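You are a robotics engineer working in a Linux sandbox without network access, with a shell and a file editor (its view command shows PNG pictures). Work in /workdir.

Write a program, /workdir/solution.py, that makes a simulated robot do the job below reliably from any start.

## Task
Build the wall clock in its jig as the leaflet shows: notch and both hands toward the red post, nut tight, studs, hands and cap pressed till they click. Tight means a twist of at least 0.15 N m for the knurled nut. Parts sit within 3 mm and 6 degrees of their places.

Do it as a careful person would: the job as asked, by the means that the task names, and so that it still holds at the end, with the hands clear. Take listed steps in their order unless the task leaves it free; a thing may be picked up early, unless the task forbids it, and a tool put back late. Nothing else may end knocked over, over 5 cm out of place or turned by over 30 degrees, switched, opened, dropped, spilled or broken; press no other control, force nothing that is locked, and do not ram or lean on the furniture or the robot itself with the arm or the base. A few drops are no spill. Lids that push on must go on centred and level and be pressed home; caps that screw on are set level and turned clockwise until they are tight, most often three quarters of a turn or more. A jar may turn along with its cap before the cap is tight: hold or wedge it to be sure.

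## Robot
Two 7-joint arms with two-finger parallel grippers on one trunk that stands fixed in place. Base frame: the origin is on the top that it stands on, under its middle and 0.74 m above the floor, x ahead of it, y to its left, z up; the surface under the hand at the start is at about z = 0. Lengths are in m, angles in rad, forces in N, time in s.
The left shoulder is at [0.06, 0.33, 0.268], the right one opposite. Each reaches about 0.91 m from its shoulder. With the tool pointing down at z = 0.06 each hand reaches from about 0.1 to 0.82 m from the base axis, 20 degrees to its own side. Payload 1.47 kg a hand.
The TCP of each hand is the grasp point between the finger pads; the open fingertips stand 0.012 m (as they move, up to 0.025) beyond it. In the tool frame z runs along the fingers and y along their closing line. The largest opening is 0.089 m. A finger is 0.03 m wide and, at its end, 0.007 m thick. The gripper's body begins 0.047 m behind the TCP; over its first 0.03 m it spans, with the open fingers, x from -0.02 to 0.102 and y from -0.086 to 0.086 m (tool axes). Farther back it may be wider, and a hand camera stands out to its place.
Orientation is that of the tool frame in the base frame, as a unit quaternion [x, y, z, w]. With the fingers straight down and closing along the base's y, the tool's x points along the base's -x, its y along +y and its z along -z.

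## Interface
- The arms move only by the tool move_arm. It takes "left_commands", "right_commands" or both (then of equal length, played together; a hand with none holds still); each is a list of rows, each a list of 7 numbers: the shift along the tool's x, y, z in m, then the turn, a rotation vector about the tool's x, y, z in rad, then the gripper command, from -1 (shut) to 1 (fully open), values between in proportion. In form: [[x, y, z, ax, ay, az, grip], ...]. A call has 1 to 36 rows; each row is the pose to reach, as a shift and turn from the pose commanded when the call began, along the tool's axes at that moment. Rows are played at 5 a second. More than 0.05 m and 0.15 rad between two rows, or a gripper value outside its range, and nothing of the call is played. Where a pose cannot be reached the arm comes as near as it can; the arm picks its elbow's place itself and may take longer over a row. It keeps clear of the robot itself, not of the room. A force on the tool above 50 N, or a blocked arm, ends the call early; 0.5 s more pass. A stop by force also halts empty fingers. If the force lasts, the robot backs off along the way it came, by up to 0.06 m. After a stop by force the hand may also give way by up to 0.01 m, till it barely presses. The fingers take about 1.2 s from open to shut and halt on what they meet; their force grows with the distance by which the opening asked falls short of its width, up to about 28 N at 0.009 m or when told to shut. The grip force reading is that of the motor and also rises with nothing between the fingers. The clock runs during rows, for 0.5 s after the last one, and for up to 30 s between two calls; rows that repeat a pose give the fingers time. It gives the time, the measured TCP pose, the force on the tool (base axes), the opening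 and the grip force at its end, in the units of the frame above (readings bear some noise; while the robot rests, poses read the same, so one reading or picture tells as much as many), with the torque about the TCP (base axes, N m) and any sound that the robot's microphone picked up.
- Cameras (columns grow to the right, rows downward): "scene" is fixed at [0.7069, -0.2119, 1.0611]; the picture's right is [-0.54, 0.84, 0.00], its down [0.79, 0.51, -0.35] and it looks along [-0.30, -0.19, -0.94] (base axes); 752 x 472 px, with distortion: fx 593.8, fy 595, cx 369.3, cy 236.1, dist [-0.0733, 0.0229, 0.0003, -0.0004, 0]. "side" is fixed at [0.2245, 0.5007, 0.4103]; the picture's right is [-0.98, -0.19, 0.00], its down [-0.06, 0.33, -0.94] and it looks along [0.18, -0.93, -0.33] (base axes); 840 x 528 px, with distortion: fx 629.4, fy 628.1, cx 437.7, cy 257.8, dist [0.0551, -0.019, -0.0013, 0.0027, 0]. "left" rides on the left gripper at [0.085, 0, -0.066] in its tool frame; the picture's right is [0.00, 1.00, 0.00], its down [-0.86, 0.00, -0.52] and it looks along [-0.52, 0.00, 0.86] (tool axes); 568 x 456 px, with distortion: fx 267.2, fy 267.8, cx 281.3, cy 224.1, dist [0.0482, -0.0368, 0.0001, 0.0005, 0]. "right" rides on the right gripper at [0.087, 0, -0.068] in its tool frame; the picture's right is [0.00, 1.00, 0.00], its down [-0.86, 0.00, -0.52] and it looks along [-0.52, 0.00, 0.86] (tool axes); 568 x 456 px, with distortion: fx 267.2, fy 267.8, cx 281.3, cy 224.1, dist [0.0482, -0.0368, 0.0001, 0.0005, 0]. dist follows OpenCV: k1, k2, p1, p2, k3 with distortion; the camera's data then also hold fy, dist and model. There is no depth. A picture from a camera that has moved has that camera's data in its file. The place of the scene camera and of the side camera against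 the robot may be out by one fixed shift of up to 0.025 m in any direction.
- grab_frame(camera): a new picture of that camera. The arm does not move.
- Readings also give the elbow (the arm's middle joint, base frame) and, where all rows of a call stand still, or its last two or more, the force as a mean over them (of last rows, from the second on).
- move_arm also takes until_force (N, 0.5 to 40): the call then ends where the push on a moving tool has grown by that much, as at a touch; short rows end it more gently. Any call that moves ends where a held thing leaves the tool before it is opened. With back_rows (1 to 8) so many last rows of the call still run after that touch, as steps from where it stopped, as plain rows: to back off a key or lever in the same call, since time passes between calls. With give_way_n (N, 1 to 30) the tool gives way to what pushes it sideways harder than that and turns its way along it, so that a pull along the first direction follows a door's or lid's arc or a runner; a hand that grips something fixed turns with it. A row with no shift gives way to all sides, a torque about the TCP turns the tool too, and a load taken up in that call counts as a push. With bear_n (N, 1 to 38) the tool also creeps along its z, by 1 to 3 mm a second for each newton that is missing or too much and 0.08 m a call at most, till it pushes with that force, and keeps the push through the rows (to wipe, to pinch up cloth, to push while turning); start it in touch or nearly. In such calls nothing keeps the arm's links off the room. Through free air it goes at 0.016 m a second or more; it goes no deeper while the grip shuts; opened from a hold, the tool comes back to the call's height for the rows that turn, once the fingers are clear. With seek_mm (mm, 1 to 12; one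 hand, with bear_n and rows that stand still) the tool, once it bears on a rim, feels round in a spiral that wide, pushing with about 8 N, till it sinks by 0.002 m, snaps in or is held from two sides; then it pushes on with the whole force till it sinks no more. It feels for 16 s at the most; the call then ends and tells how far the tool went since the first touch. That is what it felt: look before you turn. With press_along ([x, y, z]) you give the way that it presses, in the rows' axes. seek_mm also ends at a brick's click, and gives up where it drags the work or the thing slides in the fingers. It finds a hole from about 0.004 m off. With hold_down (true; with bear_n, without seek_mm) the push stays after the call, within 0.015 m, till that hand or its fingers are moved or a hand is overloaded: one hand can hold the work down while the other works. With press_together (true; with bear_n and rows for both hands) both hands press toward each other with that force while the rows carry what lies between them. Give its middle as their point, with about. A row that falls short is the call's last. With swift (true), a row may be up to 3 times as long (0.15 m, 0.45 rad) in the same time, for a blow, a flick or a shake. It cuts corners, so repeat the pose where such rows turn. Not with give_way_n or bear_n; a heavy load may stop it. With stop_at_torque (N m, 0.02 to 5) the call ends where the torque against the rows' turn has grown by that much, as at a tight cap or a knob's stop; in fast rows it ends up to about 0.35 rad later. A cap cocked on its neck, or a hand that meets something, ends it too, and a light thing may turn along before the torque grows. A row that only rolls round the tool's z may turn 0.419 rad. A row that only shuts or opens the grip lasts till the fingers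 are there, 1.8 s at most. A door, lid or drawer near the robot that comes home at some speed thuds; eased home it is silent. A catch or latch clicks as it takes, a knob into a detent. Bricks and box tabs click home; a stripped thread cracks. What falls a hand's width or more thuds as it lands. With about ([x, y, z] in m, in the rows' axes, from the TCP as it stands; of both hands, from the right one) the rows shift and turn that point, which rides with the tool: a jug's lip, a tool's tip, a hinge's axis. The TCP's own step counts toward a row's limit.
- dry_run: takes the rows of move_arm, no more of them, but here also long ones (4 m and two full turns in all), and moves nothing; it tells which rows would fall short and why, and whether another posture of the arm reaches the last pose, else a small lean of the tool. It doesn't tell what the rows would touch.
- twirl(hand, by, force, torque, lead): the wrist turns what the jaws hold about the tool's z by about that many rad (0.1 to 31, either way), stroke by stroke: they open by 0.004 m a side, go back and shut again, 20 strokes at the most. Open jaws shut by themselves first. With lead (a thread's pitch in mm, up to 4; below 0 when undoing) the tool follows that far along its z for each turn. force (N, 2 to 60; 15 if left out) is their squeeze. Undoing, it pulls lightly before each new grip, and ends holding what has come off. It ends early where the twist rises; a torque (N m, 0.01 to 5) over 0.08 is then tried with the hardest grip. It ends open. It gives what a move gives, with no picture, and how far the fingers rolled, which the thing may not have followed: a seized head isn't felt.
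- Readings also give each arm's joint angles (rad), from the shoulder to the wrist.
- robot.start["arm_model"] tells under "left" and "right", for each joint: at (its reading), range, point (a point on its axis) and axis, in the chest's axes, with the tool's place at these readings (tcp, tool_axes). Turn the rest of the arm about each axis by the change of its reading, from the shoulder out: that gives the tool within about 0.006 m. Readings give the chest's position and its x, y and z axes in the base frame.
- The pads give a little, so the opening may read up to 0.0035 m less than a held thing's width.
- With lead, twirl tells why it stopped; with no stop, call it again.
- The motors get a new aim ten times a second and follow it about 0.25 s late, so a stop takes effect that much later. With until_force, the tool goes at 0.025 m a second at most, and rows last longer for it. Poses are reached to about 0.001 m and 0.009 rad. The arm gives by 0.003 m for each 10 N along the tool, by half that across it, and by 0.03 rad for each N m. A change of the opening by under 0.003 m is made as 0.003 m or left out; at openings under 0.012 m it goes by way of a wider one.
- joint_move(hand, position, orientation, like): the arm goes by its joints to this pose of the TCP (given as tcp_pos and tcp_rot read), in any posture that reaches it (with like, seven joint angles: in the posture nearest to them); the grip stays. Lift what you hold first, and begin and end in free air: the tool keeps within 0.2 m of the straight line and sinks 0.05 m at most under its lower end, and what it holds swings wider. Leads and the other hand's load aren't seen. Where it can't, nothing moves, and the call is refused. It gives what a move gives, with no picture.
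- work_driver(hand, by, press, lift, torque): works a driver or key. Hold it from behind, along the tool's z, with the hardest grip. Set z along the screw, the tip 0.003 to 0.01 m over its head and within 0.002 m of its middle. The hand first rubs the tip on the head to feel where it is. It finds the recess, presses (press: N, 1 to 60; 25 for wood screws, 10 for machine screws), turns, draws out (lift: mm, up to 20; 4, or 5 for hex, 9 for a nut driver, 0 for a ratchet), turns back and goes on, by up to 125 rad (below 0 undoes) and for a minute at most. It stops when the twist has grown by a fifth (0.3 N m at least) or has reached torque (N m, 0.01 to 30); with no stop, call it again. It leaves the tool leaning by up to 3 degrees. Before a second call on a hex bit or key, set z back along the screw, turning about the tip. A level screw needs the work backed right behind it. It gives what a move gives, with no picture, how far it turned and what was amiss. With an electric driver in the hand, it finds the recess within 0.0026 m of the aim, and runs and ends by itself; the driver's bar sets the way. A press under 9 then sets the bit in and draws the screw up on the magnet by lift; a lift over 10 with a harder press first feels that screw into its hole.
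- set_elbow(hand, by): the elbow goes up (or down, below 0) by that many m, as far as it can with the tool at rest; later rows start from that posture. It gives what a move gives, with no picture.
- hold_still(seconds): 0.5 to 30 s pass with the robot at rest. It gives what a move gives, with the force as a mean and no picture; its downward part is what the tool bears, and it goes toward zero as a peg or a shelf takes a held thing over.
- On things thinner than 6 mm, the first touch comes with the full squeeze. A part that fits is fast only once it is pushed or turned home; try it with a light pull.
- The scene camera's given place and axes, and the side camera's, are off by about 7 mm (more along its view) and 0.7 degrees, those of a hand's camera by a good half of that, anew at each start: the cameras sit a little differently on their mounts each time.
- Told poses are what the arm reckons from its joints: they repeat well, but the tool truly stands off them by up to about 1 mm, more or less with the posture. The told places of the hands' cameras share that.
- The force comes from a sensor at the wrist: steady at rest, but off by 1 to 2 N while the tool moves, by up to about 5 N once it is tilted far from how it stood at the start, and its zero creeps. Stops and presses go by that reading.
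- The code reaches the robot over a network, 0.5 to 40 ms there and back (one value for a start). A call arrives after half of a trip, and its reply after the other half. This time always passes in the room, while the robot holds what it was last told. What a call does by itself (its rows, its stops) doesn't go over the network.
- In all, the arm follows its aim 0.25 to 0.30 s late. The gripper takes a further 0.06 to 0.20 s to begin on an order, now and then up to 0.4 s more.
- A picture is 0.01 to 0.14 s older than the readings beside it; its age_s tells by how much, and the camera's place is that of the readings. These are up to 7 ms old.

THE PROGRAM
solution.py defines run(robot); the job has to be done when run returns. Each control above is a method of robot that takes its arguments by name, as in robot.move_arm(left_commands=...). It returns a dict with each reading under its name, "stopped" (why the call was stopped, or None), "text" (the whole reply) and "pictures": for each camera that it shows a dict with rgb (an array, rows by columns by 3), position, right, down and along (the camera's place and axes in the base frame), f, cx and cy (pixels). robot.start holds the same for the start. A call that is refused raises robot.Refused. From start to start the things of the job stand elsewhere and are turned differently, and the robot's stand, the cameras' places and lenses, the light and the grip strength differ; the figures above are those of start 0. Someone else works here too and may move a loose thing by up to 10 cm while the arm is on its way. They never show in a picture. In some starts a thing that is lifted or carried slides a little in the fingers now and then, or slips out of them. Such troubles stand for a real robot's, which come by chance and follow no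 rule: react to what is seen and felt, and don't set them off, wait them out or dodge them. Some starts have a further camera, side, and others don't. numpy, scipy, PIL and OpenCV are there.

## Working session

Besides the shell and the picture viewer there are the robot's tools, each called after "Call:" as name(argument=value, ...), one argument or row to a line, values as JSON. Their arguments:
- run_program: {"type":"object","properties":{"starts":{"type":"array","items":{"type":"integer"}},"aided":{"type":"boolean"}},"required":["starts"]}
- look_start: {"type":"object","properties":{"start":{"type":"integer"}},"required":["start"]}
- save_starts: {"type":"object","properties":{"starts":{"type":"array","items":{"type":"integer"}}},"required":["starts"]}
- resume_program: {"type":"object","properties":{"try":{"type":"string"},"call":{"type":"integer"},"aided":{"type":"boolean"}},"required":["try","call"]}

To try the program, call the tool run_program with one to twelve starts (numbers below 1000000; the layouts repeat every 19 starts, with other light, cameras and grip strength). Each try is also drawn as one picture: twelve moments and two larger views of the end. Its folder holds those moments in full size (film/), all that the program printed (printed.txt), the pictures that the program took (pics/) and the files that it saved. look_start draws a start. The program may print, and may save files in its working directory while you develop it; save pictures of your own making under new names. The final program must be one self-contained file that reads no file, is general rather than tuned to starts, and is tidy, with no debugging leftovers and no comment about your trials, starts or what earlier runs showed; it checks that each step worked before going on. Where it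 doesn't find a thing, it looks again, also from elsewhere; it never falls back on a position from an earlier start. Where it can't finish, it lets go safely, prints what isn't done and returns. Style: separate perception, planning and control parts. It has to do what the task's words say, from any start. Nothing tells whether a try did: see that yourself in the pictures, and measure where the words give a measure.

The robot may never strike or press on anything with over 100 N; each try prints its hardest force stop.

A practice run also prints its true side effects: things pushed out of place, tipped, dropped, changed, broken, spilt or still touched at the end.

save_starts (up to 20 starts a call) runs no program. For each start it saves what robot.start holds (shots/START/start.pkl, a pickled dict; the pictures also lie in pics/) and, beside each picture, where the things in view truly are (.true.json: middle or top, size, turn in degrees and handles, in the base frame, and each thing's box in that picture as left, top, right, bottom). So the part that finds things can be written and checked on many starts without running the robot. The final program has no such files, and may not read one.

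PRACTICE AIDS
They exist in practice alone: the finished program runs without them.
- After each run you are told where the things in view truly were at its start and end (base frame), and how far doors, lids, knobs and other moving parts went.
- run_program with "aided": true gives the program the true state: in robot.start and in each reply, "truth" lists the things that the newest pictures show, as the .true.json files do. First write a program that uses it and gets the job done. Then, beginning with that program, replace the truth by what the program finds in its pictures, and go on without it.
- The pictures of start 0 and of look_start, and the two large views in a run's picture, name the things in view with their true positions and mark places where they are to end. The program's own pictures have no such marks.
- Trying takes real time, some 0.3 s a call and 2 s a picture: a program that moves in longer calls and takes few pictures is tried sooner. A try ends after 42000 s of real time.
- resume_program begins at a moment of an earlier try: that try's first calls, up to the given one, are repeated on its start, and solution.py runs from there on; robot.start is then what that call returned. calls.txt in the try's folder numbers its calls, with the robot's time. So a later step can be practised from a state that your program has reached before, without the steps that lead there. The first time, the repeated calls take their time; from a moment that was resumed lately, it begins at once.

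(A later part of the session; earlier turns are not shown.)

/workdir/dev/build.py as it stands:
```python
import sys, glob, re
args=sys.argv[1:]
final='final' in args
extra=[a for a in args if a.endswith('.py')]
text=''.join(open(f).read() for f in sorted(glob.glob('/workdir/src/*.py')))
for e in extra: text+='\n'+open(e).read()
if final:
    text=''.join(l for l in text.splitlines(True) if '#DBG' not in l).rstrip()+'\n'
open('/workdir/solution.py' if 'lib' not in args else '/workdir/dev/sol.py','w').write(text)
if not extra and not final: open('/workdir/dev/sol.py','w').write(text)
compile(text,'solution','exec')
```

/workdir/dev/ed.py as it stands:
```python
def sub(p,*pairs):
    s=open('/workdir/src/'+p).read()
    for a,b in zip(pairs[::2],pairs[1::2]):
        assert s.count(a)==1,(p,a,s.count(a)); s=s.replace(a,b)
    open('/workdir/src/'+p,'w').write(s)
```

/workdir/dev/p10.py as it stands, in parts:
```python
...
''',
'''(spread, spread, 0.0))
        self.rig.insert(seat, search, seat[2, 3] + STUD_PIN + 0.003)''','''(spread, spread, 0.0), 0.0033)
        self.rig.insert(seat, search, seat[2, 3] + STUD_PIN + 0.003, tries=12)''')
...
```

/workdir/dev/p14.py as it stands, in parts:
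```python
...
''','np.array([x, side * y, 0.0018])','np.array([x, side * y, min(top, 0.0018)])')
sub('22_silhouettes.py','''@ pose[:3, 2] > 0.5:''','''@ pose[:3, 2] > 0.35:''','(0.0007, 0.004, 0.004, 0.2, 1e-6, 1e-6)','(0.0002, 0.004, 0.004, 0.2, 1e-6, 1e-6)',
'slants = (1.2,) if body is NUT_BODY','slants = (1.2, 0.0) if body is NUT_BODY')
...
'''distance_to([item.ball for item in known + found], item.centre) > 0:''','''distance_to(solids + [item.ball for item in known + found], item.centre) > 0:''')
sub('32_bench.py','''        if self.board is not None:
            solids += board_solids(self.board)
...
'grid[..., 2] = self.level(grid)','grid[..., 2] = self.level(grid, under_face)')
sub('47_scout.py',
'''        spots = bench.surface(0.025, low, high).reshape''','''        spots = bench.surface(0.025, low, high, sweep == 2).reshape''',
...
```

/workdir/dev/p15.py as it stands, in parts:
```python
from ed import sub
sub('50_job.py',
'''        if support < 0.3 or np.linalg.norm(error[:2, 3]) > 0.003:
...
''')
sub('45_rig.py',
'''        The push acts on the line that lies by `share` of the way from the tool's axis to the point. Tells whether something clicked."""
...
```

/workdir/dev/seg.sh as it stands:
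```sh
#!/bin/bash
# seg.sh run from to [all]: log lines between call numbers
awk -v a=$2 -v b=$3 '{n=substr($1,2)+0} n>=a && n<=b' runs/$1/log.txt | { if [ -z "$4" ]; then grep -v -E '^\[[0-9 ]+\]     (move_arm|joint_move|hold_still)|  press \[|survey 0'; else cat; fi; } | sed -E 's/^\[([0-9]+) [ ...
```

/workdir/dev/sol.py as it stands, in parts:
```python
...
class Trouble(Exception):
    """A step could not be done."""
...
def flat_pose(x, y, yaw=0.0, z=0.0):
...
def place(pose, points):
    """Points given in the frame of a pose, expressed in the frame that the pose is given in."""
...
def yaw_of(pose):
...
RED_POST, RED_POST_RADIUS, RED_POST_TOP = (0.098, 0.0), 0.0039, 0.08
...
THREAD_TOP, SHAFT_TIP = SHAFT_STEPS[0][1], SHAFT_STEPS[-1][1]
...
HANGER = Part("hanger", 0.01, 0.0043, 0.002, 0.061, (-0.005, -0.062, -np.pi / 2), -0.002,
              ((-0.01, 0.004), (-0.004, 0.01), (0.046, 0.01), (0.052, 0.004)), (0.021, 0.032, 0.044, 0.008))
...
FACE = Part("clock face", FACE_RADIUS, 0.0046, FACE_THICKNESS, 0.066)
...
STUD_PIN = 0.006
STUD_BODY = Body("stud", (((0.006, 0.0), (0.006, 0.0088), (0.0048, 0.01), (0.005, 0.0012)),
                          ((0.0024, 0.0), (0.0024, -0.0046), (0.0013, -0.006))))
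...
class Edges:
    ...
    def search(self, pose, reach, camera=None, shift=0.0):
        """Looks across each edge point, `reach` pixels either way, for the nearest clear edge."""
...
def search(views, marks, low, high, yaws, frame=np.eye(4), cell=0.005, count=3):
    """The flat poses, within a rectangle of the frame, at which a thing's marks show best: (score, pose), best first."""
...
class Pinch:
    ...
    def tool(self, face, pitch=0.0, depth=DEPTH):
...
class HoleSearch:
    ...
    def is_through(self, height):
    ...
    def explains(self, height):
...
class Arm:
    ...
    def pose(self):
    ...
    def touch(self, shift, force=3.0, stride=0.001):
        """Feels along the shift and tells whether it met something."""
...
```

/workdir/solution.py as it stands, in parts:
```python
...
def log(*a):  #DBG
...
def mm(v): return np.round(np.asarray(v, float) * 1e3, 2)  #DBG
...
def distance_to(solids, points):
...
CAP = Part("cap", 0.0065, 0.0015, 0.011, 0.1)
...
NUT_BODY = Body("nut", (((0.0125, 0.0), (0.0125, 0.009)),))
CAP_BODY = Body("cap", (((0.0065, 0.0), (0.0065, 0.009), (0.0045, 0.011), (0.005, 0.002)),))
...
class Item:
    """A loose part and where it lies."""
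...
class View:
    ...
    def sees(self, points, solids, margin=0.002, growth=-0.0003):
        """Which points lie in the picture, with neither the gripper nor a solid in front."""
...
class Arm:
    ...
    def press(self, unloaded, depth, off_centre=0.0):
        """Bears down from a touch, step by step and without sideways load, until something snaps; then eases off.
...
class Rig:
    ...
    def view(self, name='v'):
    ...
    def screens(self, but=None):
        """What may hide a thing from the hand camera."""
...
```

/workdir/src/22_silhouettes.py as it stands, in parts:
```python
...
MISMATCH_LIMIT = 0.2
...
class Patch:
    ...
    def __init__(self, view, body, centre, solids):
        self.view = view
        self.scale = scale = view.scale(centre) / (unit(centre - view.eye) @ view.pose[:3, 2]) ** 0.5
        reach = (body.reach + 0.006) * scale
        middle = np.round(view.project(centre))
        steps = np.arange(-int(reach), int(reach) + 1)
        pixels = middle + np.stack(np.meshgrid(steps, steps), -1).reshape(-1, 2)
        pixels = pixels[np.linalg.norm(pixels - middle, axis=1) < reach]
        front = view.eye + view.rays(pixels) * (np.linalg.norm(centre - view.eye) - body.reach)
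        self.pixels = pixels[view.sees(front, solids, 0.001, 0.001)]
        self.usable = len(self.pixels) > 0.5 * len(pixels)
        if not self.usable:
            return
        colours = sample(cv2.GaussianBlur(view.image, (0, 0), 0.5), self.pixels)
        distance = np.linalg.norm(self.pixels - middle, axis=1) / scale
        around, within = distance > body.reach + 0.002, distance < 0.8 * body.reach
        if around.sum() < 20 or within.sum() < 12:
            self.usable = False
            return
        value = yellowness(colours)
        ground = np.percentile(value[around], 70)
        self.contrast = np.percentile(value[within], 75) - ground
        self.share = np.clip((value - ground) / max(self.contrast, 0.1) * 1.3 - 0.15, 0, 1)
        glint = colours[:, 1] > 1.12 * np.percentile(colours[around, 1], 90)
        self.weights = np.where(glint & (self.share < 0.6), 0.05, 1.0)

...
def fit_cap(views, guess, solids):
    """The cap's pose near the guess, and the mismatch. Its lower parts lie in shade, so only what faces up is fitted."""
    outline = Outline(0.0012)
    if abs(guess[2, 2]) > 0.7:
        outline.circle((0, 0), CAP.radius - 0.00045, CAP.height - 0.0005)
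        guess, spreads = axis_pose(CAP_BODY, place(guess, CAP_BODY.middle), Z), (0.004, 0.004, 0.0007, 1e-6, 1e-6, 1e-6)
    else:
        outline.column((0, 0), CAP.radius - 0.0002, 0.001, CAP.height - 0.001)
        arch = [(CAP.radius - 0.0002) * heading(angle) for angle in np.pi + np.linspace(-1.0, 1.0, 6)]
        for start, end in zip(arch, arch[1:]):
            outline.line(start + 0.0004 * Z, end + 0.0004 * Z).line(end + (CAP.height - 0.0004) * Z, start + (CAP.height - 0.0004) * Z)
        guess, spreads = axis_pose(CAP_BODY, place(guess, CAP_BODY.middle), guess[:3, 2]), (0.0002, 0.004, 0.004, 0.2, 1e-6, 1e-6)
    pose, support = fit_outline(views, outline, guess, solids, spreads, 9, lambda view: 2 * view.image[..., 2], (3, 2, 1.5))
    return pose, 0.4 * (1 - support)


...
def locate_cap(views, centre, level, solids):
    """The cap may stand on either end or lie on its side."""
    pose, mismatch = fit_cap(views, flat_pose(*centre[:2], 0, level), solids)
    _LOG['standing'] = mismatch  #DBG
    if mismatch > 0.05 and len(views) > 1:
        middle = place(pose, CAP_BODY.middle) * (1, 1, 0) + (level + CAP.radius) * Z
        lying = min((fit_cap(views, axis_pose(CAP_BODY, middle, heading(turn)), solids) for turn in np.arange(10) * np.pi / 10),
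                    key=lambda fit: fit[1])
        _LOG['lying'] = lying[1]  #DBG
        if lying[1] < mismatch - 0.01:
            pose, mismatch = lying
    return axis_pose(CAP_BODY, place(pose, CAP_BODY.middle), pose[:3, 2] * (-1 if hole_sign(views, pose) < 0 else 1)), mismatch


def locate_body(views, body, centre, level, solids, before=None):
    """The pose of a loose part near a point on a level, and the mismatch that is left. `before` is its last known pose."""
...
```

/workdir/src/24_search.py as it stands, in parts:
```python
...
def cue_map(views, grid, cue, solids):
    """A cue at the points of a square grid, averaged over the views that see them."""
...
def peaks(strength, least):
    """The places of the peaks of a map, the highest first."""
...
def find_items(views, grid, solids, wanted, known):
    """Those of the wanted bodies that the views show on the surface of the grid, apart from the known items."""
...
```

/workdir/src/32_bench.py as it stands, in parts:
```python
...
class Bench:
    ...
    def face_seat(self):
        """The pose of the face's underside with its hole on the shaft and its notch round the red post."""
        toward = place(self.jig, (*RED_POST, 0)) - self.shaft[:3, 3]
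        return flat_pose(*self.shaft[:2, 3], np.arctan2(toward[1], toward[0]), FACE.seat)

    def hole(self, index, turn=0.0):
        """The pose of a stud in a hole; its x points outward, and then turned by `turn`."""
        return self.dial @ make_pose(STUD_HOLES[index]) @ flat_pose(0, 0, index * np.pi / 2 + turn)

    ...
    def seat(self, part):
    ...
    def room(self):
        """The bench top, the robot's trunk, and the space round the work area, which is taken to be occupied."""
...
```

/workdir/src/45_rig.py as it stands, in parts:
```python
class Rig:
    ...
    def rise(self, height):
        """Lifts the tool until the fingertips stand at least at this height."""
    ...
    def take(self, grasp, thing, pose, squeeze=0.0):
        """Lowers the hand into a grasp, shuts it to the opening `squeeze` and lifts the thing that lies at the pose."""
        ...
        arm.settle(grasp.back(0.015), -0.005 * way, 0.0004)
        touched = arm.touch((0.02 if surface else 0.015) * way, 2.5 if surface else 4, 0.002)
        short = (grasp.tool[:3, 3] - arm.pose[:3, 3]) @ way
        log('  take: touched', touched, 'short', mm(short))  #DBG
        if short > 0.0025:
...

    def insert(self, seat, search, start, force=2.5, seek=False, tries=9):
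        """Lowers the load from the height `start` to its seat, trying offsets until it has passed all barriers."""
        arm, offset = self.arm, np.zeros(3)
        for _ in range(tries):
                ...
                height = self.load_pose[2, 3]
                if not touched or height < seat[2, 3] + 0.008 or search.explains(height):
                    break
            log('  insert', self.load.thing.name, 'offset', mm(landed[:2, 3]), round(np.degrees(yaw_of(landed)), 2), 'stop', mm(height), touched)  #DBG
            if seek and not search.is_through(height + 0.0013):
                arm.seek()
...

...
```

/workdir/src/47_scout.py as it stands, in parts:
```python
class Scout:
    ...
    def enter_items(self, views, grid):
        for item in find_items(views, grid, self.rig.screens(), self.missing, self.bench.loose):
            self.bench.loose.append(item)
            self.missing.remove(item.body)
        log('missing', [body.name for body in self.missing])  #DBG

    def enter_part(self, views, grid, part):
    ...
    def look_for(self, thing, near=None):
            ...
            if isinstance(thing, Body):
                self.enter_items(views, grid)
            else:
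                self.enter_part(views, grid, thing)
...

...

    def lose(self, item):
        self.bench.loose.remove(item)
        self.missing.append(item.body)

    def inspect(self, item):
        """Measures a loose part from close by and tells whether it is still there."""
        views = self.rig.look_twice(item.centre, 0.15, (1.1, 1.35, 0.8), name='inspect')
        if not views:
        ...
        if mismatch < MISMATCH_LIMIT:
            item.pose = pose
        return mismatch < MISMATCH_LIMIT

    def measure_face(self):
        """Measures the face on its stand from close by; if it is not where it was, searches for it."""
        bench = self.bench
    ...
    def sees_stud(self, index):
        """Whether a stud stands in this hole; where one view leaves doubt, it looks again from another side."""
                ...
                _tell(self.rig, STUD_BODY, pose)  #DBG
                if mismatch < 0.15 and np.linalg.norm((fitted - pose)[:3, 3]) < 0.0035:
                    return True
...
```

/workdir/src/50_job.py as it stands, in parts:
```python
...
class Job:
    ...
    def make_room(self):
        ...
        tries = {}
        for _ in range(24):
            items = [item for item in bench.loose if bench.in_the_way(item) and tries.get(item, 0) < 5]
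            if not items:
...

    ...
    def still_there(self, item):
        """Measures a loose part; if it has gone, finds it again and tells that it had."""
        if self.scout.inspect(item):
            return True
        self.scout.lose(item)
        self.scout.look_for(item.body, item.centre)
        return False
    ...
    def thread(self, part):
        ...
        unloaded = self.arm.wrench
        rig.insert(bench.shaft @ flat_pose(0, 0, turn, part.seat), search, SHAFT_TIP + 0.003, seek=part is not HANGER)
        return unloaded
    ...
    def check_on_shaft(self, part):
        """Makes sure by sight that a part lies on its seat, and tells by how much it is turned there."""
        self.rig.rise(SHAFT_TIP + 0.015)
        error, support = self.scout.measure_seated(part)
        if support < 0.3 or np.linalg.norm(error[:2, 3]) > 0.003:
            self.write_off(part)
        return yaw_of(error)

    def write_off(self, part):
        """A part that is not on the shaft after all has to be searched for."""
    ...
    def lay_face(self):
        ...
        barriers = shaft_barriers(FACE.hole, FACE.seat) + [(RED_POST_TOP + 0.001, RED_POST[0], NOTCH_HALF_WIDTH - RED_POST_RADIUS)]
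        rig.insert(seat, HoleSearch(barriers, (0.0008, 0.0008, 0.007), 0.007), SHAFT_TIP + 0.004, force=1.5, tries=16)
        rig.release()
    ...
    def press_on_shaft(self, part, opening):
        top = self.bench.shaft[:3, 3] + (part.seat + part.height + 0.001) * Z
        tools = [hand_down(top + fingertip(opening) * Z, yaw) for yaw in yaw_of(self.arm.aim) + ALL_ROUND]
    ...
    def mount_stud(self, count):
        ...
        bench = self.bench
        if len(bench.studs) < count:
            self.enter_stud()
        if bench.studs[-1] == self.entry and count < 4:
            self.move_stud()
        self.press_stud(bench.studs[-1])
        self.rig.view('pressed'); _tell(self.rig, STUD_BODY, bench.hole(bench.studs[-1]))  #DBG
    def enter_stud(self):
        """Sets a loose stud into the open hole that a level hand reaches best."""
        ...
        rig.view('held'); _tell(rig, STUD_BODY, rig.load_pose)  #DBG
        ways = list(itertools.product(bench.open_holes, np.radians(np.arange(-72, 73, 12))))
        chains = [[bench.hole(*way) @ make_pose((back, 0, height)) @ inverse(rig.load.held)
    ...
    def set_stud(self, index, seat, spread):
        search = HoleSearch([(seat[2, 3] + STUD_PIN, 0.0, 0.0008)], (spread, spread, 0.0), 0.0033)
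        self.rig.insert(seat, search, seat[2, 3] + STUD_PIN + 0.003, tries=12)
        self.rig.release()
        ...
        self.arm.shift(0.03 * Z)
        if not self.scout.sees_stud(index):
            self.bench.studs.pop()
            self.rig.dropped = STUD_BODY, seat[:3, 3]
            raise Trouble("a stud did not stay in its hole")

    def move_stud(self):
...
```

```bash
cd /workdir; r=037_start21; W=150 bash dev/seg.sh $r 88 100 | grep -v "TROUBLE\|no path"; W=150 bash dev/seg.sh $r 125 133 | grep -v "TROUBLE\|no path"; W=150 bash dev/seg.sh $r 489 512 | grep -v "TROUBLE\|no path";  W=190 bash dev/seg.sh $r 760 775 all | grep -v "TROUBLE\|no path\|joint_move"; ls runs/$r/07[6-8]*.pkl; python3 dev/pk.py out 3 2.0 crop=180,130,390,330 runs/$r/0760*.pkl runs/$r/076[5-8]*.pkl runs/$r/009[58]_inspect.pkl runs/$r/078[25]_inspect.pkl
```

```text
98 inspect stud 2 [ 0.71 -1.21 -0.02] [-0.670 0.739 -0.049] 0.109
98 TRUTH hour stud tool [ 0. -0. 1.6] jig [-0.2 0.1 -1.6] yaw -104 tilt 92 93 [0.0, 0.012]
98 RAISED the fingers cannot get at a stud
133 inspect stud 2 [-0.4 0.82 -0.6 ] [-0.617 0.784 -0.056] 0.125
133 TRUTH hour stud tool [ 0.8 -0.2 0.9] jig [ 0.7 0. -1. ] yaw -101 tilt 92 93 [0.0, 0.012]
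133 RAISED the fingers cannot get at a stud
489 SKIPPED hour stud 1
489 STEP 10 hour stud 2
495 inspect stud 2 [-0.39 -0.32 0.45] [-0.939 0.336 -0.064] 0.065
495 TRUTH hour stud tool [-0.3 0.4 1. ] jig [-0.6 0.2 -0.9] yaw -84 tilt 92 94 [0.0, 0.012]
503 relocate [ 0.72 0.25 -0.39] [ 0.191 0.527 -0.035] 0.038
503 TRUTH hour stud tool [ 1. -0.1 0.6] jig [-0.9 -0.5 -0.6] yaw -83 tilt 92 93 [0.0, 0.012]
505 take: touched True short -0.68
508 held [-16.41 -0.12 19.62] 12.1
512 TRUTH hour stud tool [ 0.7 -0. 1.2] jig [-0.7 -0.4 -1.2] yaw 95 tilt 92 93 [0.058, 0.071]
760 inspect cap 2 [ 0.36 0.04 -0.23] [0. 0. 1.] 0.077
760 TRUTH white cap tool [ 0. 0.5 -0.2] jig [ 0. -0.5 0.2] yaw 151 tilt 0 0 [0.0, 0.011]
761 move_arm p [525.1 343.9 85.2] F [ 0.2 -0.1 0.1] w 23.9 
764 hold_still {'seconds': 0.5} p [516.3 365.6 82.3] F [ 0.2 0. -0.1] w 23.9 
766 move_arm {'until_force': 6} p [541.3 322.7 52. ] F [ 0.4 0.5 -0.2] w 23.9 
767 hold_still {'seconds': 0.5} p [541.3 322.7 51.9] F [0.4 0.4 0. ] w 23.9 
768 relocate [-0.41 0.16 0.32] [ 0. -0. -0.] 0.258
768 TRUTH white cap tool [54. 61.4 0.2] jig [ 36.4 -73.2 -0.1] yaw 153 tilt 0 0 [0.0, 0.011]
769 move_arm p [541.3 322.5 42.3] F [ 0.1 0. -0.1] w 23.9 
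770 move_arm {'until_force': 2.5} p [540.9 322.7 25.4] OFF [-0.18 -0.06 -3.32] 0.003 F [-0.1 -0.1 0.7] w 23.9 stopped in row 10 (left hand): touch
770 take: touched True short -1.68
771 move_arm p [541. 322.6 26.5] F [ 0.2 0.2 -0.1] w 23.9 
772 move_arm p [541. 322.6 26.4] F [ 0.3 0. -0.1] w 0.0 
773 hold_still {'seconds': 0.5} p [541. 322.6 26.4] F [ 0.3 0. -0.1] w 0.0 
774 move_arm p [541. 322.6 26.4] F [ 0.1 0.1 -0.1] w 23.9 
775 move_arm p [540.1 322.7 61.9] F [ 0.4 -0.1 0. ] w 23.9 
775 RAISED the fingers missed the cap
runs/037_start21/0760_inspect.pkl
runs/037_start21/0765_aside.pkl
runs/037_start21/0768_hover.pkl
runs/037_start21/0779_inspect.pkl
runs/037_start21/0782_inspect.pkl
runs/037_start21/0785_inspect.pkl
runs/037_start21/0787_v.pkl
```

View /workdir/view/out.png

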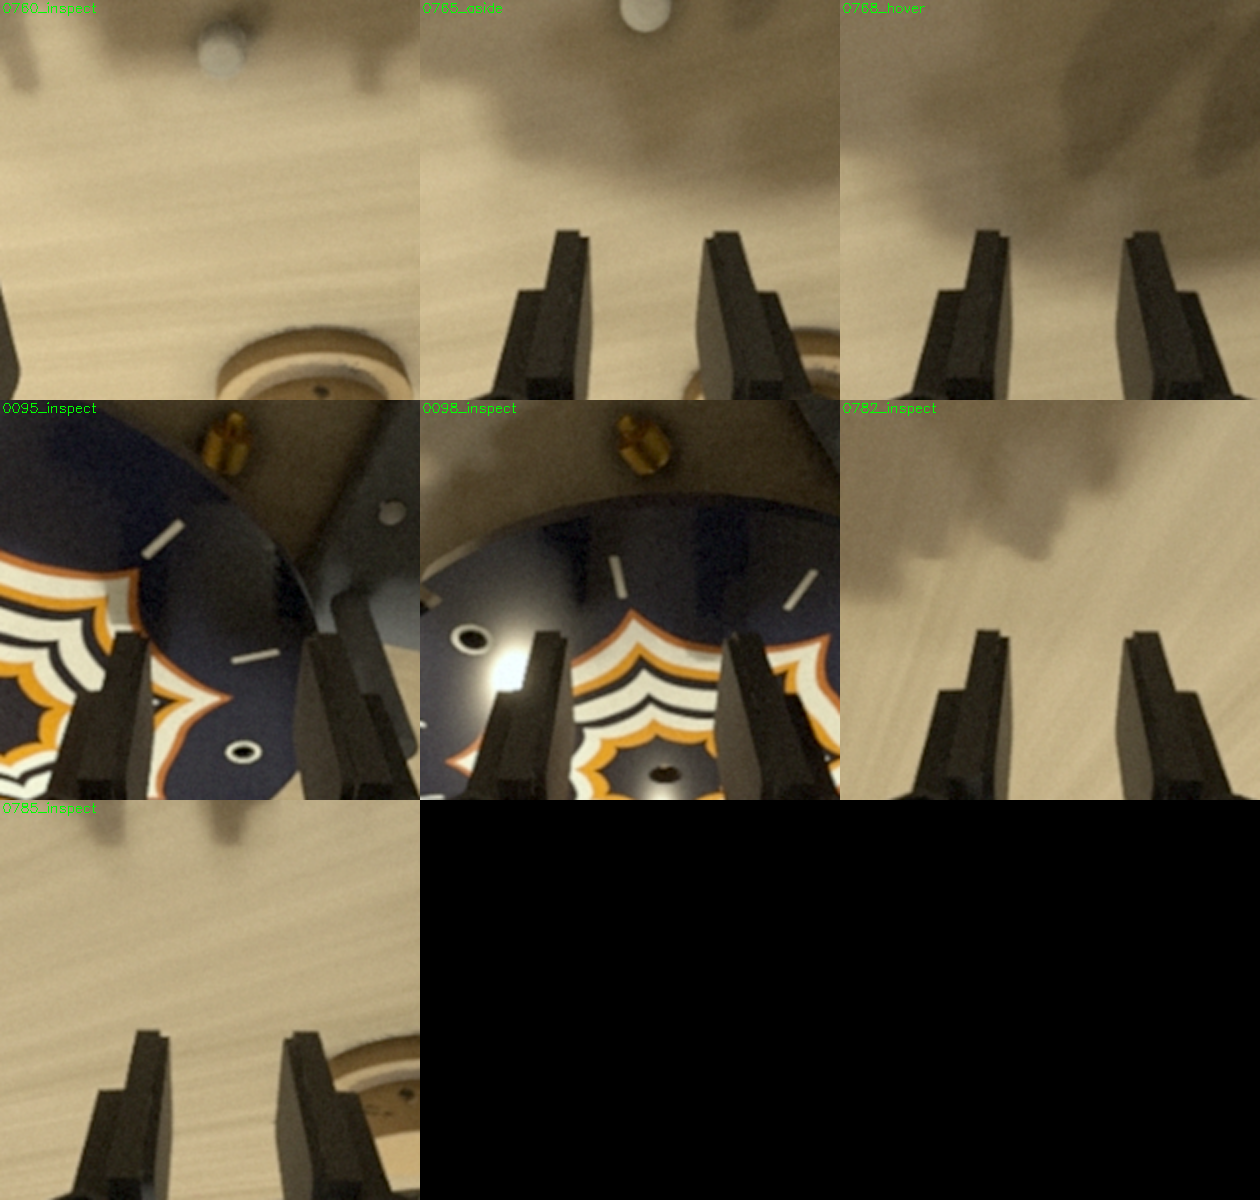

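```bash
cd /workdir; W=150 bash dev/seg.sh 037_start29 767 1100 | grep -v "TROUBLE\|no path\|missing\|NO WAY\|RAISED" | head -24; echo; n=$(grep -n "STEP 15" runs/037_start45/log.txt | cut -d: -f1); W=150 bash dev/seg.sh 037_start45 1067 1101 | grep -v "no path\|refused" | head -20; W=170 bash dev/seg.sh 037_start45 1094 1101 all | head -14; sed -n '/^def find_items/,/^def /p' src/24_search.py
```

```text
767 press from [ 0.23 0.51 -3.1 ] True
779 seated cap [2.4 0.13 4.08] [-0. 0. 0.] 0.294
779 TRUTH white cap tool [-39.4 -0.5 -42.4] jig [-20.4 -19.6 50.5] yaw -40 tilt 18 0 [0.149, 0.164]
779 DROPPED cap at [ 0.43 -0.22 0. ]
781 TRUTH white cap tool [ -63. -1. -139.6] jig [-20.4 -19.6 150.5] yaw -175 tilt 18 0 [0.149, 0.164]
838 found cap [ 437.7 -356.18 15.45] [ 0. -0. 1.] 0.167
848 inspect cap 3 [ 0.11 -4.05 0.95] [ 0.712 0.702 -0. ] 0.233
848 TRUTH white cap tool [-67.8 159.5 -5.1] jig [-149.4 75.8 44.6] yaw -25 tilt 0 90 [0.055, 0.066]
864 found cap [ 348.89 -452.52 16.48] [ 0.744 0.667 -0. ] 0.191
879 inspect cap 3 [ 0.4 -3.94 -0.06] [ 0.735 0.677 -0. ] 0.266
879 TRUTH white cap tool [-223.4 -153.2 109.7] jig [-280.1 70.4 44.6] yaw -23 tilt 0 90 [0.055, 0.066]
890 found cap [ 368.85 -291.78 20.47] [ 0.949 0.313 -0. ] 0.170
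899 inspect cap 3 [2.85 1.38 0.04] [0.954 0.298 0. ] 0.269
899 TRUTH white cap tool [ 168.2 97.1 -122.5] jig [-146.7 171.9 40.5] yaw -177 tilt 0 90 [0.055, 0.066]
910 found cap [ 492.7 -337.32 77.51] [-0. 0. 1.] 0.154
916 inspect cap 2 [-4.02 -2.2 0.16] [0. 0. 1.] 0.219
916 TRUTH white cap tool [75.9 84.9 6.4] jig [-98.8 54.4 -16.7] yaw -160 tilt 0 0 [0.055, 0.066]
927 found cap [ 463.8 -450.8 78.51] [ 0.681 -0.732 -0. ] 0.182
936 inspect cap 3 [ 1.94 0.07 -0.18] [-0.732 0.681 -0. ] 0.269
936 TRUTH white cap tool [-165.6 -36. 95.8] jig [-193.8 -8. -17.3] yaw -117 tilt 0 90 [0.055, 0.066]
997 found cap [ 517.35 -461.52 15.69] [-0. 0. 1.] 0.193
1006 inspect cap 3 [0.47 7.78 0.85] [0.913 0.407 0. ] 0.252
1006 TRUTH white cap tool [ 87.7 -86.5 -119.7] jig [-159.1 -46.9 44.5] yaw 176 tilt 0 90 [0.055, 0.066]
1020 found cap [ 563.47 -339.83 6.49] [-0.980 0.194 0. ] 0.184

1073 TRUTH white cap tool [ 0.5 -0.1 -0.2] jig [0.5 0.1 0.2] yaw 73 tilt 0 0 [0.127, 0.138]
1076 insert cap offset [0.18 0.16] 0.02 stop 107.25 True
1077 seek [-2.3 -0.03] 103.65
1084 press from [-0.1 0.77 -2.5 ] True
1099 seated cap [0.43 1.8 1.34] [-0. 0. -0.] 0.323
1099 TRUTH white cap tool [-41.3 1. -41.9] jig [-22. -20.6 50.5] yaw -95 tilt 18 0 [0.148, 0.164]
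1100 END
1094 joint_move p [416. 344. 176.7] F [ 0.4 -0.2 -2.3] w 12.7 
1095 hold_still {'seconds': 0.5} p [416. 344.2 176.6] F [ 0.4 -0.2 -2.2] w 12.7 
1097 joint_move p [402.9 322.4 176.8] F [ 0.4 0. -2.5] w 12.7 
1098 hold_still {'seconds': 0.5} p [403. 322.4 176.9] F [ 0.3 0.1 -2.5] w 12.7 
1099 seated cap [0.43 1.8 1.34] [-0. 0. -0.] 0.323
1099 TRUTH white cap tool [-41.3 1. -41.9] jig [-22. -20.6 50.5] yaw -95 tilt 18 0 [0.148, 0.164]
1100 move_arm p [402.2 323.2 227.7] F [ 0.4 -0.1 -2.4] w 12.7 
1100 END
def find_items(views, grid, solids, wanted, known):
    """Those of the wanted bodies that the views show on the surface of the grid, apart from the known items."""
    wanted, found = list(wanted), []
    for cue, height, bodies in ((brass_cue, 0.006, (STUD_BODY, NUT_BODY)), (cap_cue, CAP.height, (CAP_BODY,))):
        if not any(body in wanted for body in bodies):
            continue
        for index in peaks(cue_map(views, grid + height * Z, cue, solids), 0.06)[:18]:
            spot = grid[index] + height * Z
            if distance_to([item.ball for item in known + found], spot) < 0.004:
                continue
            nearest = sorted((view for view in views if view.sees(spot[None], solids, 0.006, 0.002)[0]),
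                             key=lambda view: np.linalg.norm(view.eye - spot))[:3]
            fits = [(*locate_body(nearest, body, spot, spot[2] - height, solids), body) for body in bodies]
            pose, mismatch, body = min(fits, key=lambda fit: fit[1])
            item = Item(body, pose)
            if mismatch < MISMATCH_LIMIT and body in wanted and distance_to(solids + [item.ball for item in known + found], item.centre) > 0:
                log('found', body.name, mm(item.centre), item.axis, mismatch)  #DBG
                found.append(item)
                wanted.remove(body)
                if not any(body in wanted for body in bodies):
                    break
    return found
```

```bash
cd /workdir/dev; cat > p16.py <<'EOF'
from ed import sub
sub('22_silhouettes.py',
'''        self.contrast = np.percentile(value[within], 75) - ground
        self.share = np.clip((value - ground) / max(self.contrast, 0.1) * 1.3 - 0.15, 0, 1)
''','''        self.yellowness = np.percentile(value[within], 75)
        self.share = np.clip((value - ground) / max(self.yellowness - ground, 0.1) * 1.3 - 0.15, 0, 1)
''',
'return pose, 0.4 * (1 - support)','return pose, 0.6 * (1 - support)',
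'if mismatch > 0.05 and len(views) > 1:','if mismatch > 0.075 and len(views) > 1:',
'if lying[1] < mismatch - 0.01:','if lying[1] < mismatch - 0.015:')
sub('47_scout.py',
'if mismatch < 0.15 and np.linalg.norm','if mismatch < 0.15 and patch.yellowness > 0.55 and np.linalg.norm')
sub('32_bench.py',
'''        """The pose of the face's underside with its hole on the shaft and its notch round the red post."""
        toward = place(self.jig, (*RED_POST, 0)) - self.shaft[:3, 3]
        return flat_pose(*self.shaft[:2, 3], np.arctan2(toward[1], toward[0]), FACE.seat)
''','''        """The pose of the face's underside with its hole on the shaft and its notch round the red post.

        The shaft gives a little and the post does not, so the face keeps toward the side where the notch has room."""
        middle = (self.shaft[:3, 3] + place(self.jig, -0.001 * X)) / 2
        toward = place(self.jig, (*RED_POST, 0)) - middle
        return flat_pose(*middle[:2], np.arctan2(toward[1], toward[0]), FACE.seat)
''')
sub('45_rig.py',
'''        touched = arm.touch((0.02 if surface else 0.015) * way, 2.5 if surface else 4, 0.002)
        short = (grasp.tool[:3, 3] - arm.pose[:3, 3]) @ way
''','''        short = 0.015
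        for _ in range(2):
            touched = arm.touch((short + 0.005 * surface) * way, 2.5 if surface else 4, 0.002)
            short = (grasp.tool[:3, 3] - arm.pose[:3, 3]) @ way
            if short < 0.0025:
                break
''',
'''    def insert(self, seat, search, start, force=2.5, seek=False, tries=9):
        """Lowers the load from the height `start` to its seat, trying offsets until it has passed all barriers."""
''','''    def insert(self, seat, search, start, force=2.5, doubt=None, tries=9):
        """Lowers the load from the height `start` to its seat, trying offsets until it has passed all barriers.

        With `doubt` the tool feels round for the hole, unless the load is through by that much already."""
''',
'''                if not touched or height < seat[2, 3] + 0.008 or search.explains(height):''',
'''                if not touched or search.explains(height) or (search.is_through(height) and height < seat[2, 3] + 0.008):''',
'if seek and not search.is_through(height + 0.0013):','if doubt and not search.is_through(height + doubt):')
sub('50_job.py',
'seek=part is not HANGER)','doubt=0.0013 * (part is not HANGER))',
'(0.0008, 0.0008, 0.007), 0.007)','(0.0008, 0.0008, 0.007), 0.0115)',
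'tries.get(item, 0) < 5]','tries.get(item, 0) < 6]',
'for _ in range(24):','for _ in range(30):',
'''        if support < 0.3 or np.linalg.norm(error[:2, 3]) > 0.003:
            self.write_off(part)
        return yaw_of(error)
''','''        seen = support > 0.3 and np.linalg.norm(error[:2, 3]) < 0.003
        if not seen and not self.has_clicked:
            self.write_off(part)
        return yaw_of(error) if seen else 0.0
''',
'''        top = self.bench.shaft[:3, 3] + (part.seat''','''        self.rig.rise(SHAFT_TIP + 0.015)
        top = self.bench.shaft[:3, 3] + (part.seat''',
'np.arange(-72, 73, 12)','np.arange(-60, 61, 12)',
'''(spread, spread, 0.0), 0.0033)
        self.rig.insert(seat, search, seat[2, 3] + STUD_PIN + 0.003, tries=12)''','''(spread, spread, 0.0))
        self.rig.insert(seat, search, seat[2, 3] + STUD_PIN + 0.003, doubt=STUD_PIN)''',
'''        if not self.scout.sees_stud(index):
            self.bench.studs.pop()
            self.rig.dropped = STUD_BODY, seat[:3, 3]
            raise Trouble("a stud did not stay in its hole")
''','''        self.check_stud()

    def check_stud(self):
        """Makes sure by sight that the latest stud stands in its hole; if not, it has to be searched for."""
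        bench = self.bench
        if not self.scout.sees_stud(bench.studs[-1]):
            self.rig.dropped = STUD_BODY, bench.hole(bench.studs.pop())[:3, 3]
            raise Trouble("a stud did not stay in its hole")
''',
'''        if len(bench.studs) < count:
            self.enter_stud()
''','''        if len(bench.studs) < count:
            self.enter_stud()
        else:
            self.check_stud()
''')
EOF
python3 p16.py; grep -n "contrast" ../src/*.py; cd ..; python3 dev/build.py; cd dev; python3 t48.py 2>&1 | tail -n 36 | cut -c1-150; cd ..; grep -h "found cap" runs/037_*/log.txt | awk '{n=substr($1,2)+0} n<200{print $NF}' | tr '\n' ' '
```

```text
../src/20_perception.py:159:    def contrast(self, pixels, normals):
../src/20_perception.py:178:        match = np.minimum(self.contrast(pixels[every] + shifts, normals[every]), 14).mean(1)
../src/20_perception.py:186:        strength = self.contrast(pixels[:, None] + offsets[:, None] * self.normals[:, None], self.normals[:, None])
034_start19 736 tilt 0 yaw 131.0 | st 0.02 ly 9.00 axis [ 0. -0.  1.] -10 err [-0.5  0.1 -0.3] [0.14 0.14] 0.0s
034_start19 767 tilt 0 yaw 48.0 | st 0.06 ly 9.00 axis [ 0. -0.  1.] -32 err [-0.6  0.4  0. ] [0.15 0.14] 0.0s
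034_start20 133 tilt 0 yaw -92.0 | st 0.06 ly 9.00 axis [0. 0. 1.] 14 err [-0.6  0.2 -0.7] [0.14 0.16] 0.0s
034_start20 860 tilt 0 yaw -122.0 | st 0.09 ly 0.26 axis [ 0. -0.  1.] -47 err [ 0.1  0.1 -0.4] [0.14 0.19] 0.2s
034_start23 893 tilt 0 yaw -157.0 | st 0.12 ly 0.22 axis [0. 0. 1.] 32 err [ 0.3 -0.2 -0.6] [0.13 0.23] 0.2s
035_start24 768 tilt 0 yaw 115.0 | st 0.07 ly 9.00 axis [ 0. -0.  1.] -6 err [-0.3 -0.6 -0.2] [0.15 0.14] 0.0s
035_start25 798 tilt 0 yaw 51.0 | st 0.15 ly 0.28 axis [-0.  0.  1.] 91 err [ 0.2  0.3 -0.5] [0.12 0.15] 0.2s
035_start25 827 tilt 0 yaw -24.0 | st 0.08 ly 0.24 axis [0. 0. 1.] 21 err [ 0.6 -0.3 -0.1] [0.19 0.15] 0.2s
035_start27 770 tilt 0 yaw -23.0 | st 0.10 ly 0.26 axis [-0. -0.  1.] -160 err [ 0.2  0.2 -0.2] [0.14 0.12] 0.2s
035_start28 899 tilt 0 yaw -77.0 | st 0.14 ly 0.26 axis [0. 0. 1.] 20 err [-0.5 -0.5 -0.5] [0.16 0.15] 0.2s
035_start29 126 tilt 0 yaw 41.0 | st 0.01 ly 9.00 axis [0. 0. 1.] 26 err [ 0.5  0.  -0.5] [0.14 0.15] 0.0s
035_start29 831 tilt 0 yaw 40.0 | st 0.09 ly 0.26 axis [ 0. -0.  1.] -53 err [ 0.9 -0.6 -0.5] [0.13 0.24] 0.2s
035_start29 929 tilt 88 yaw -171.0 | st 0.28 ly 0.05 axis [-0.2  1.   0. ] 101 err [ 0.4 -1.1  0.5] [] 0.2s
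035_start29 951 tilt 88 yaw -170.0 | st 0.26 ly 0.16 axis [-0.2  1.   0. ] 100 err [ 0.8 -0.6  0.8] [0.15] 0.2s
035_start29 981 tilt 88 yaw -180.0 | st 0.26 ly 0.18 axis [-0.1  1.   0. ] 94 err [ 0.9 -0.5  0.8] [0.07] 0.2s
036_start21 100 tilt 0 yaw 39.0 | st 0.12 ly 0.24 axis [-0. -0.  1.] -105 err [ 0.4  0.1 -0.3] [0.13 0.18] 0.2s
036_start21 892 tilt 0 yaw 16.0 | st 0.17 ly 0.24 axis [ 0. -0.  1.] -4 err [ 0.  -0.  -0.3] [0.12 0.16] 0.2s
036_start22 765 tilt 0 yaw 162.0 | st 0.08 ly 0.24 axis [0. 0. 1.] 45 err [ 0.2 -0.  -0.4] [0.15 0.13] 0.2s
036_start30 747 tilt 0 yaw 161.0 | st 0.15 ly 0.24 axis [0. 0. 1.] 62 err [ 0.5  0.6 -0.2] [0.13 0.15] 0.2s
036_start31 754 tilt 0 yaw -104.0 | st 0.01 ly 9.00 axis [ 0. -0.  1.] -8 err [-0.3  0.  -0.6] [0.15 0.15] 0.0s
036_start31 858 tilt 0 yaw -134.0 | st 0.00 ly 9.00 axis [0. 0. 1.] 26 err [-0.4  0.6 -0.4] [0.15 0.14] 0.0s
036_start31 954 tilt 0 yaw -135.0 | st 0.12 ly 0.24 axis [0. 0. 1.] 78 err [-0.9  0.6 -0.8] [0.14 0.15] 0.2s
036_start32 180 tilt 0 yaw -124.0 | st 0.15 ly 0.20 axis [0. 0. 1.] 11 err [-0.2 -0.2 -1.1] [0.13 0.18] 0.2s
036_start33 769 tilt 0 yaw 6.0 | st 0.13 ly 0.23 axis [0. 0. 1.] 10 err [ 1.   0.1 -0.1] [0.12 0.19] 0.2s
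036_start34 166 tilt 0 yaw 179.0 | st 0.10 ly 0.28 axis [-0. -0.  1.] -174 err [ 0.1 -0.8  0.1] [0.14 0.21] 0.2s
036_start34 835 tilt 0 yaw 164.0 | st 0.02 ly 9.00 axis [ 0. -0.  1.] -30 err [ 0.9 -0.1 -0.3] [0.18 0.16] 0.0s
036_start35 780 tilt 0 yaw -127.0 | st 0.04 ly 9.00 axis [0. 0. 1.] 71 err [-0.1 -0.2 -0.6] [0.15 0.14] 0.0s
036_start35 814 tilt 0 yaw -142.0 | st 0.09 ly 0.21 axis [0. 0. 1.] 18 err [ 0.   0.  -0.2] [0.21 0.16] 0.2s
036_start36 810 tilt 0 yaw 36.0 | st 0.08 ly 0.24 axis [0. 0. 1.] 81 err [ 0.2  0.8 -0.2] [0.13 0.16] 0.2s
036_start37 65 tilt 0 yaw 76.0 | st 0.09 ly 0.20 axis [ 0. -0.  1.] -45 err [-0.3  0.5 -0.1] [0.17 0.15] 0.2s
036_start37 769 tilt 88 yaw -100.0 | st 0.27 ly 0.18 axis [-1.   0.2 -0. ] 170 err [-0.2  1.   0.8] [-0.29] 0.2s
036_start48 110 tilt 0 yaw 41.0 | st 0.00 ly 9.00 axis [0. 0. 1.] 29 err [0.8 1.1 0. ] [0.15 0.15] 0.0s
036_start48 901 tilt 0 yaw 41.0 | st 0.08 ly 0.21 axis [ 0. -0.  1.] -59 err [ 0.8  0.3 -0.1] [0.12 0.16] 0.2s
0.004301075268817201 0.004301075268817201 0.0 0.04731182795698925 0.0 0.0 0.03440860215053765 0.0 
```

```bash
cd /workdir/dev; cat > p17.py <<'EOF'
from ed import sub
sub('22_silhouettes.py',
'return pose, 0.6 * (1 - support)','return pose, 0.48 * (1 - support)',
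'if mismatch > 0.075 and len(views) > 1:','if mismatch > 0.06 and len(views) > 1:',
'if lying[1] < mismatch - 0.015:','if lying[1] < mismatch - 0.012:')
s=open('/workdir/src/24_search.py').read()
a=s.index('def find_items('); b=s.index('    return found\n',a)+len('    return found\n')
s=s[:a]+'''def find_items(views, grid, solids, wanted, known):
    """Those of the wanted bodies that the views show on the surface of the grid, apart from the known items.

    Clear finds are taken as they come, doubtful ones afterwards and the best of them first."""
    wanted, found, candidates = list(wanted), [], []

    def enter(item, mismatch, limit):
        if mismatch < limit and item.body in wanted and distance_to(solids + [other.ball for other in known + found], item.centre) > 0:
            log('found', item.body.name, mm(item.centre), item.axis, mismatch)  #DBG
            found.append(item)
            wanted.remove(item.body)

    for cue, height, bodies in ((brass_cue, 0.006, (STUD_BODY, NUT_BODY)), (cap_cue, CAP.height, (CAP_BODY,))):
        if set(bodies).isdisjoint(wanted):
            continue
        for index in peaks(cue_map(views, grid + height * Z, cue, solids), 0.06)[:18]:
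            spot = grid[index] + height * Z
            if set(bodies).isdisjoint(wanted) or distance_to([item.ball for item in known + found], spot) < 0.004:
                continue
            nearest = sorted((view for view in views if view.sees(spot[None], solids, 0.006, 0.002)[0]),
                             key=lambda view: np.linalg.norm(view.eye - spot))[:3]
            fits = [(*locate_body(nearest, body, spot, spot[2] - height, solids), body) for body in bodies]
            pose, mismatch, body = min(fits, key=lambda fit: fit[1])
            candidates.append((Item(body, pose), mismatch))
            enter(*candidates[-1], MISMATCH_LIMIT / 2)
    for item, mismatch in sorted(candidates, key=lambda candidate: candidate[1]):
        enter(item, mismatch, MISMATCH_LIMIT)
    return found
'''+s[b:]
open('/workdir/src/24_search.py','w').write(s)
sub('47_scout.py',
'''        for item in find_items(views, grid, self.rig.screens(), self.missing, self.bench.loose):
            self.bench.loose.append(item)
            self.missing.remove(item.body)
        log('missing', [body.name for body in self.missing])  #DBG
''','''        items = find_items(views, grid, self.rig.screens(), self.missing, self.bench.loose)
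        for item in items:
            self.bench.loose.append(item)
            self.missing.remove(item.body)
        log('missing', [body.name for body in self.missing])  #DBG
        return items
''',
'''                self.enter_items(views, grid)
            else:''','''                for item in self.enter_items(views, grid):
                    self.confirm(item)
            else:''',
'''    def lose(self, item):
        self.bench.loose.remove(item)
        self.missing.append(item.body)

    def inspect(self, item):
        """Measures a loose part from close by and tells whether it is still there."""
''','''    def confirm(self, item):
        """Measures a loose part from close by and tells whether it is there; if not, it counts as missing."""
''',
'''            item.pose = pose
        return mismatch < MISMATCH_LIMIT''','''            item.pose = pose
        else:
            self.bench.loose.remove(item)
            self.missing.append(item.body)
        return mismatch < MISMATCH_LIMIT''')
sub('50_job.py',
'''        if self.scout.inspect(item):
            return True
        self.scout.lose(item)
''','''        if self.scout.confirm(item):
            return True
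''')
EOF
python3 p17.py; cd ..; grep -n "inspect(\|lose(" src/*.py; python3 dev/build.py; python3 -m pyflakes solution.py 2>&1 | head
```

```text
python3.13: No module named pyflakes
```

```bash
cd /workdir && python3 dev/build.py && wc -l solution.py src/*.py && python3 -c "import ast;ast.parse(open('solution.py').read())" && cat dev/sum.sh && ls runs | tail -12
```

```text
  3130 solution.py
   178 src/00_head.py
   205 src/10_models.py
   341 src/20_perception.py
   196 src/22_silhouettes.py
   237 src/24_search.py
   214 src/30_planning.py
   167 src/32_bench.py
   253 src/34_grasps.py
   188 src/40_control.py
   252 src/45_rig.py
   280 src/47_scout.py
   576 src/50_job.py
    43 src/60_debug.py
  6260 total
#!/bin/bash
# sum.sh run... : troubles and key results
for r in "$@"; do r=${r#runs/}; echo "== $r $(tail -n 1 runs/$r/log.txt | cut -c1-40)"; grep -E "RAISED|SKIPPED|UNCL|DROPPED|NO WAY [1-9]|no path True|LINK CLOSE|POSTURE|DRY|Error|NOT DONE|WATCHDOG|leant|heard: (thud|crack)" runs/$r/log.txt | sed -E 's/^\[([0-9]+) [0-9]+ [0-9]+\] */\1 /; s/ +/ /g; s/([0-9]\.[0-9]{3})[0-9]+/\1/g' | cut -c1-${W:-130}
echo -n "steps: "; grep STEP runs/$r/log.txt | sed -E 's/^\[([0-9]+) .*STEP ([0-9]+).*/\2:\1/' | tr '\n' ' '; echo
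echo -n "snaps: "; grep -E "  press \[.* True at" runs/$r/log.txt | sed -E 's/.*press \[ *[-0-9.]+ +[-0-9.]+ +([-0-9.]+).*True at ([-0-9]+).*/\1(\2)/' | tr '\n' ' '; echo
echo -n "inserts: "; grep -E "  insert|  seek" runs/$r/log.txt | awk '{printf "%s ", ($4=="seek")? "S" : substr($5,1,2)}'; echo; done
036_start37
036_start45
036_start48
037_start21
037_start29
037_start31
037_start32
037_start33
037_start37
037_start4
037_start45
038_start21
```

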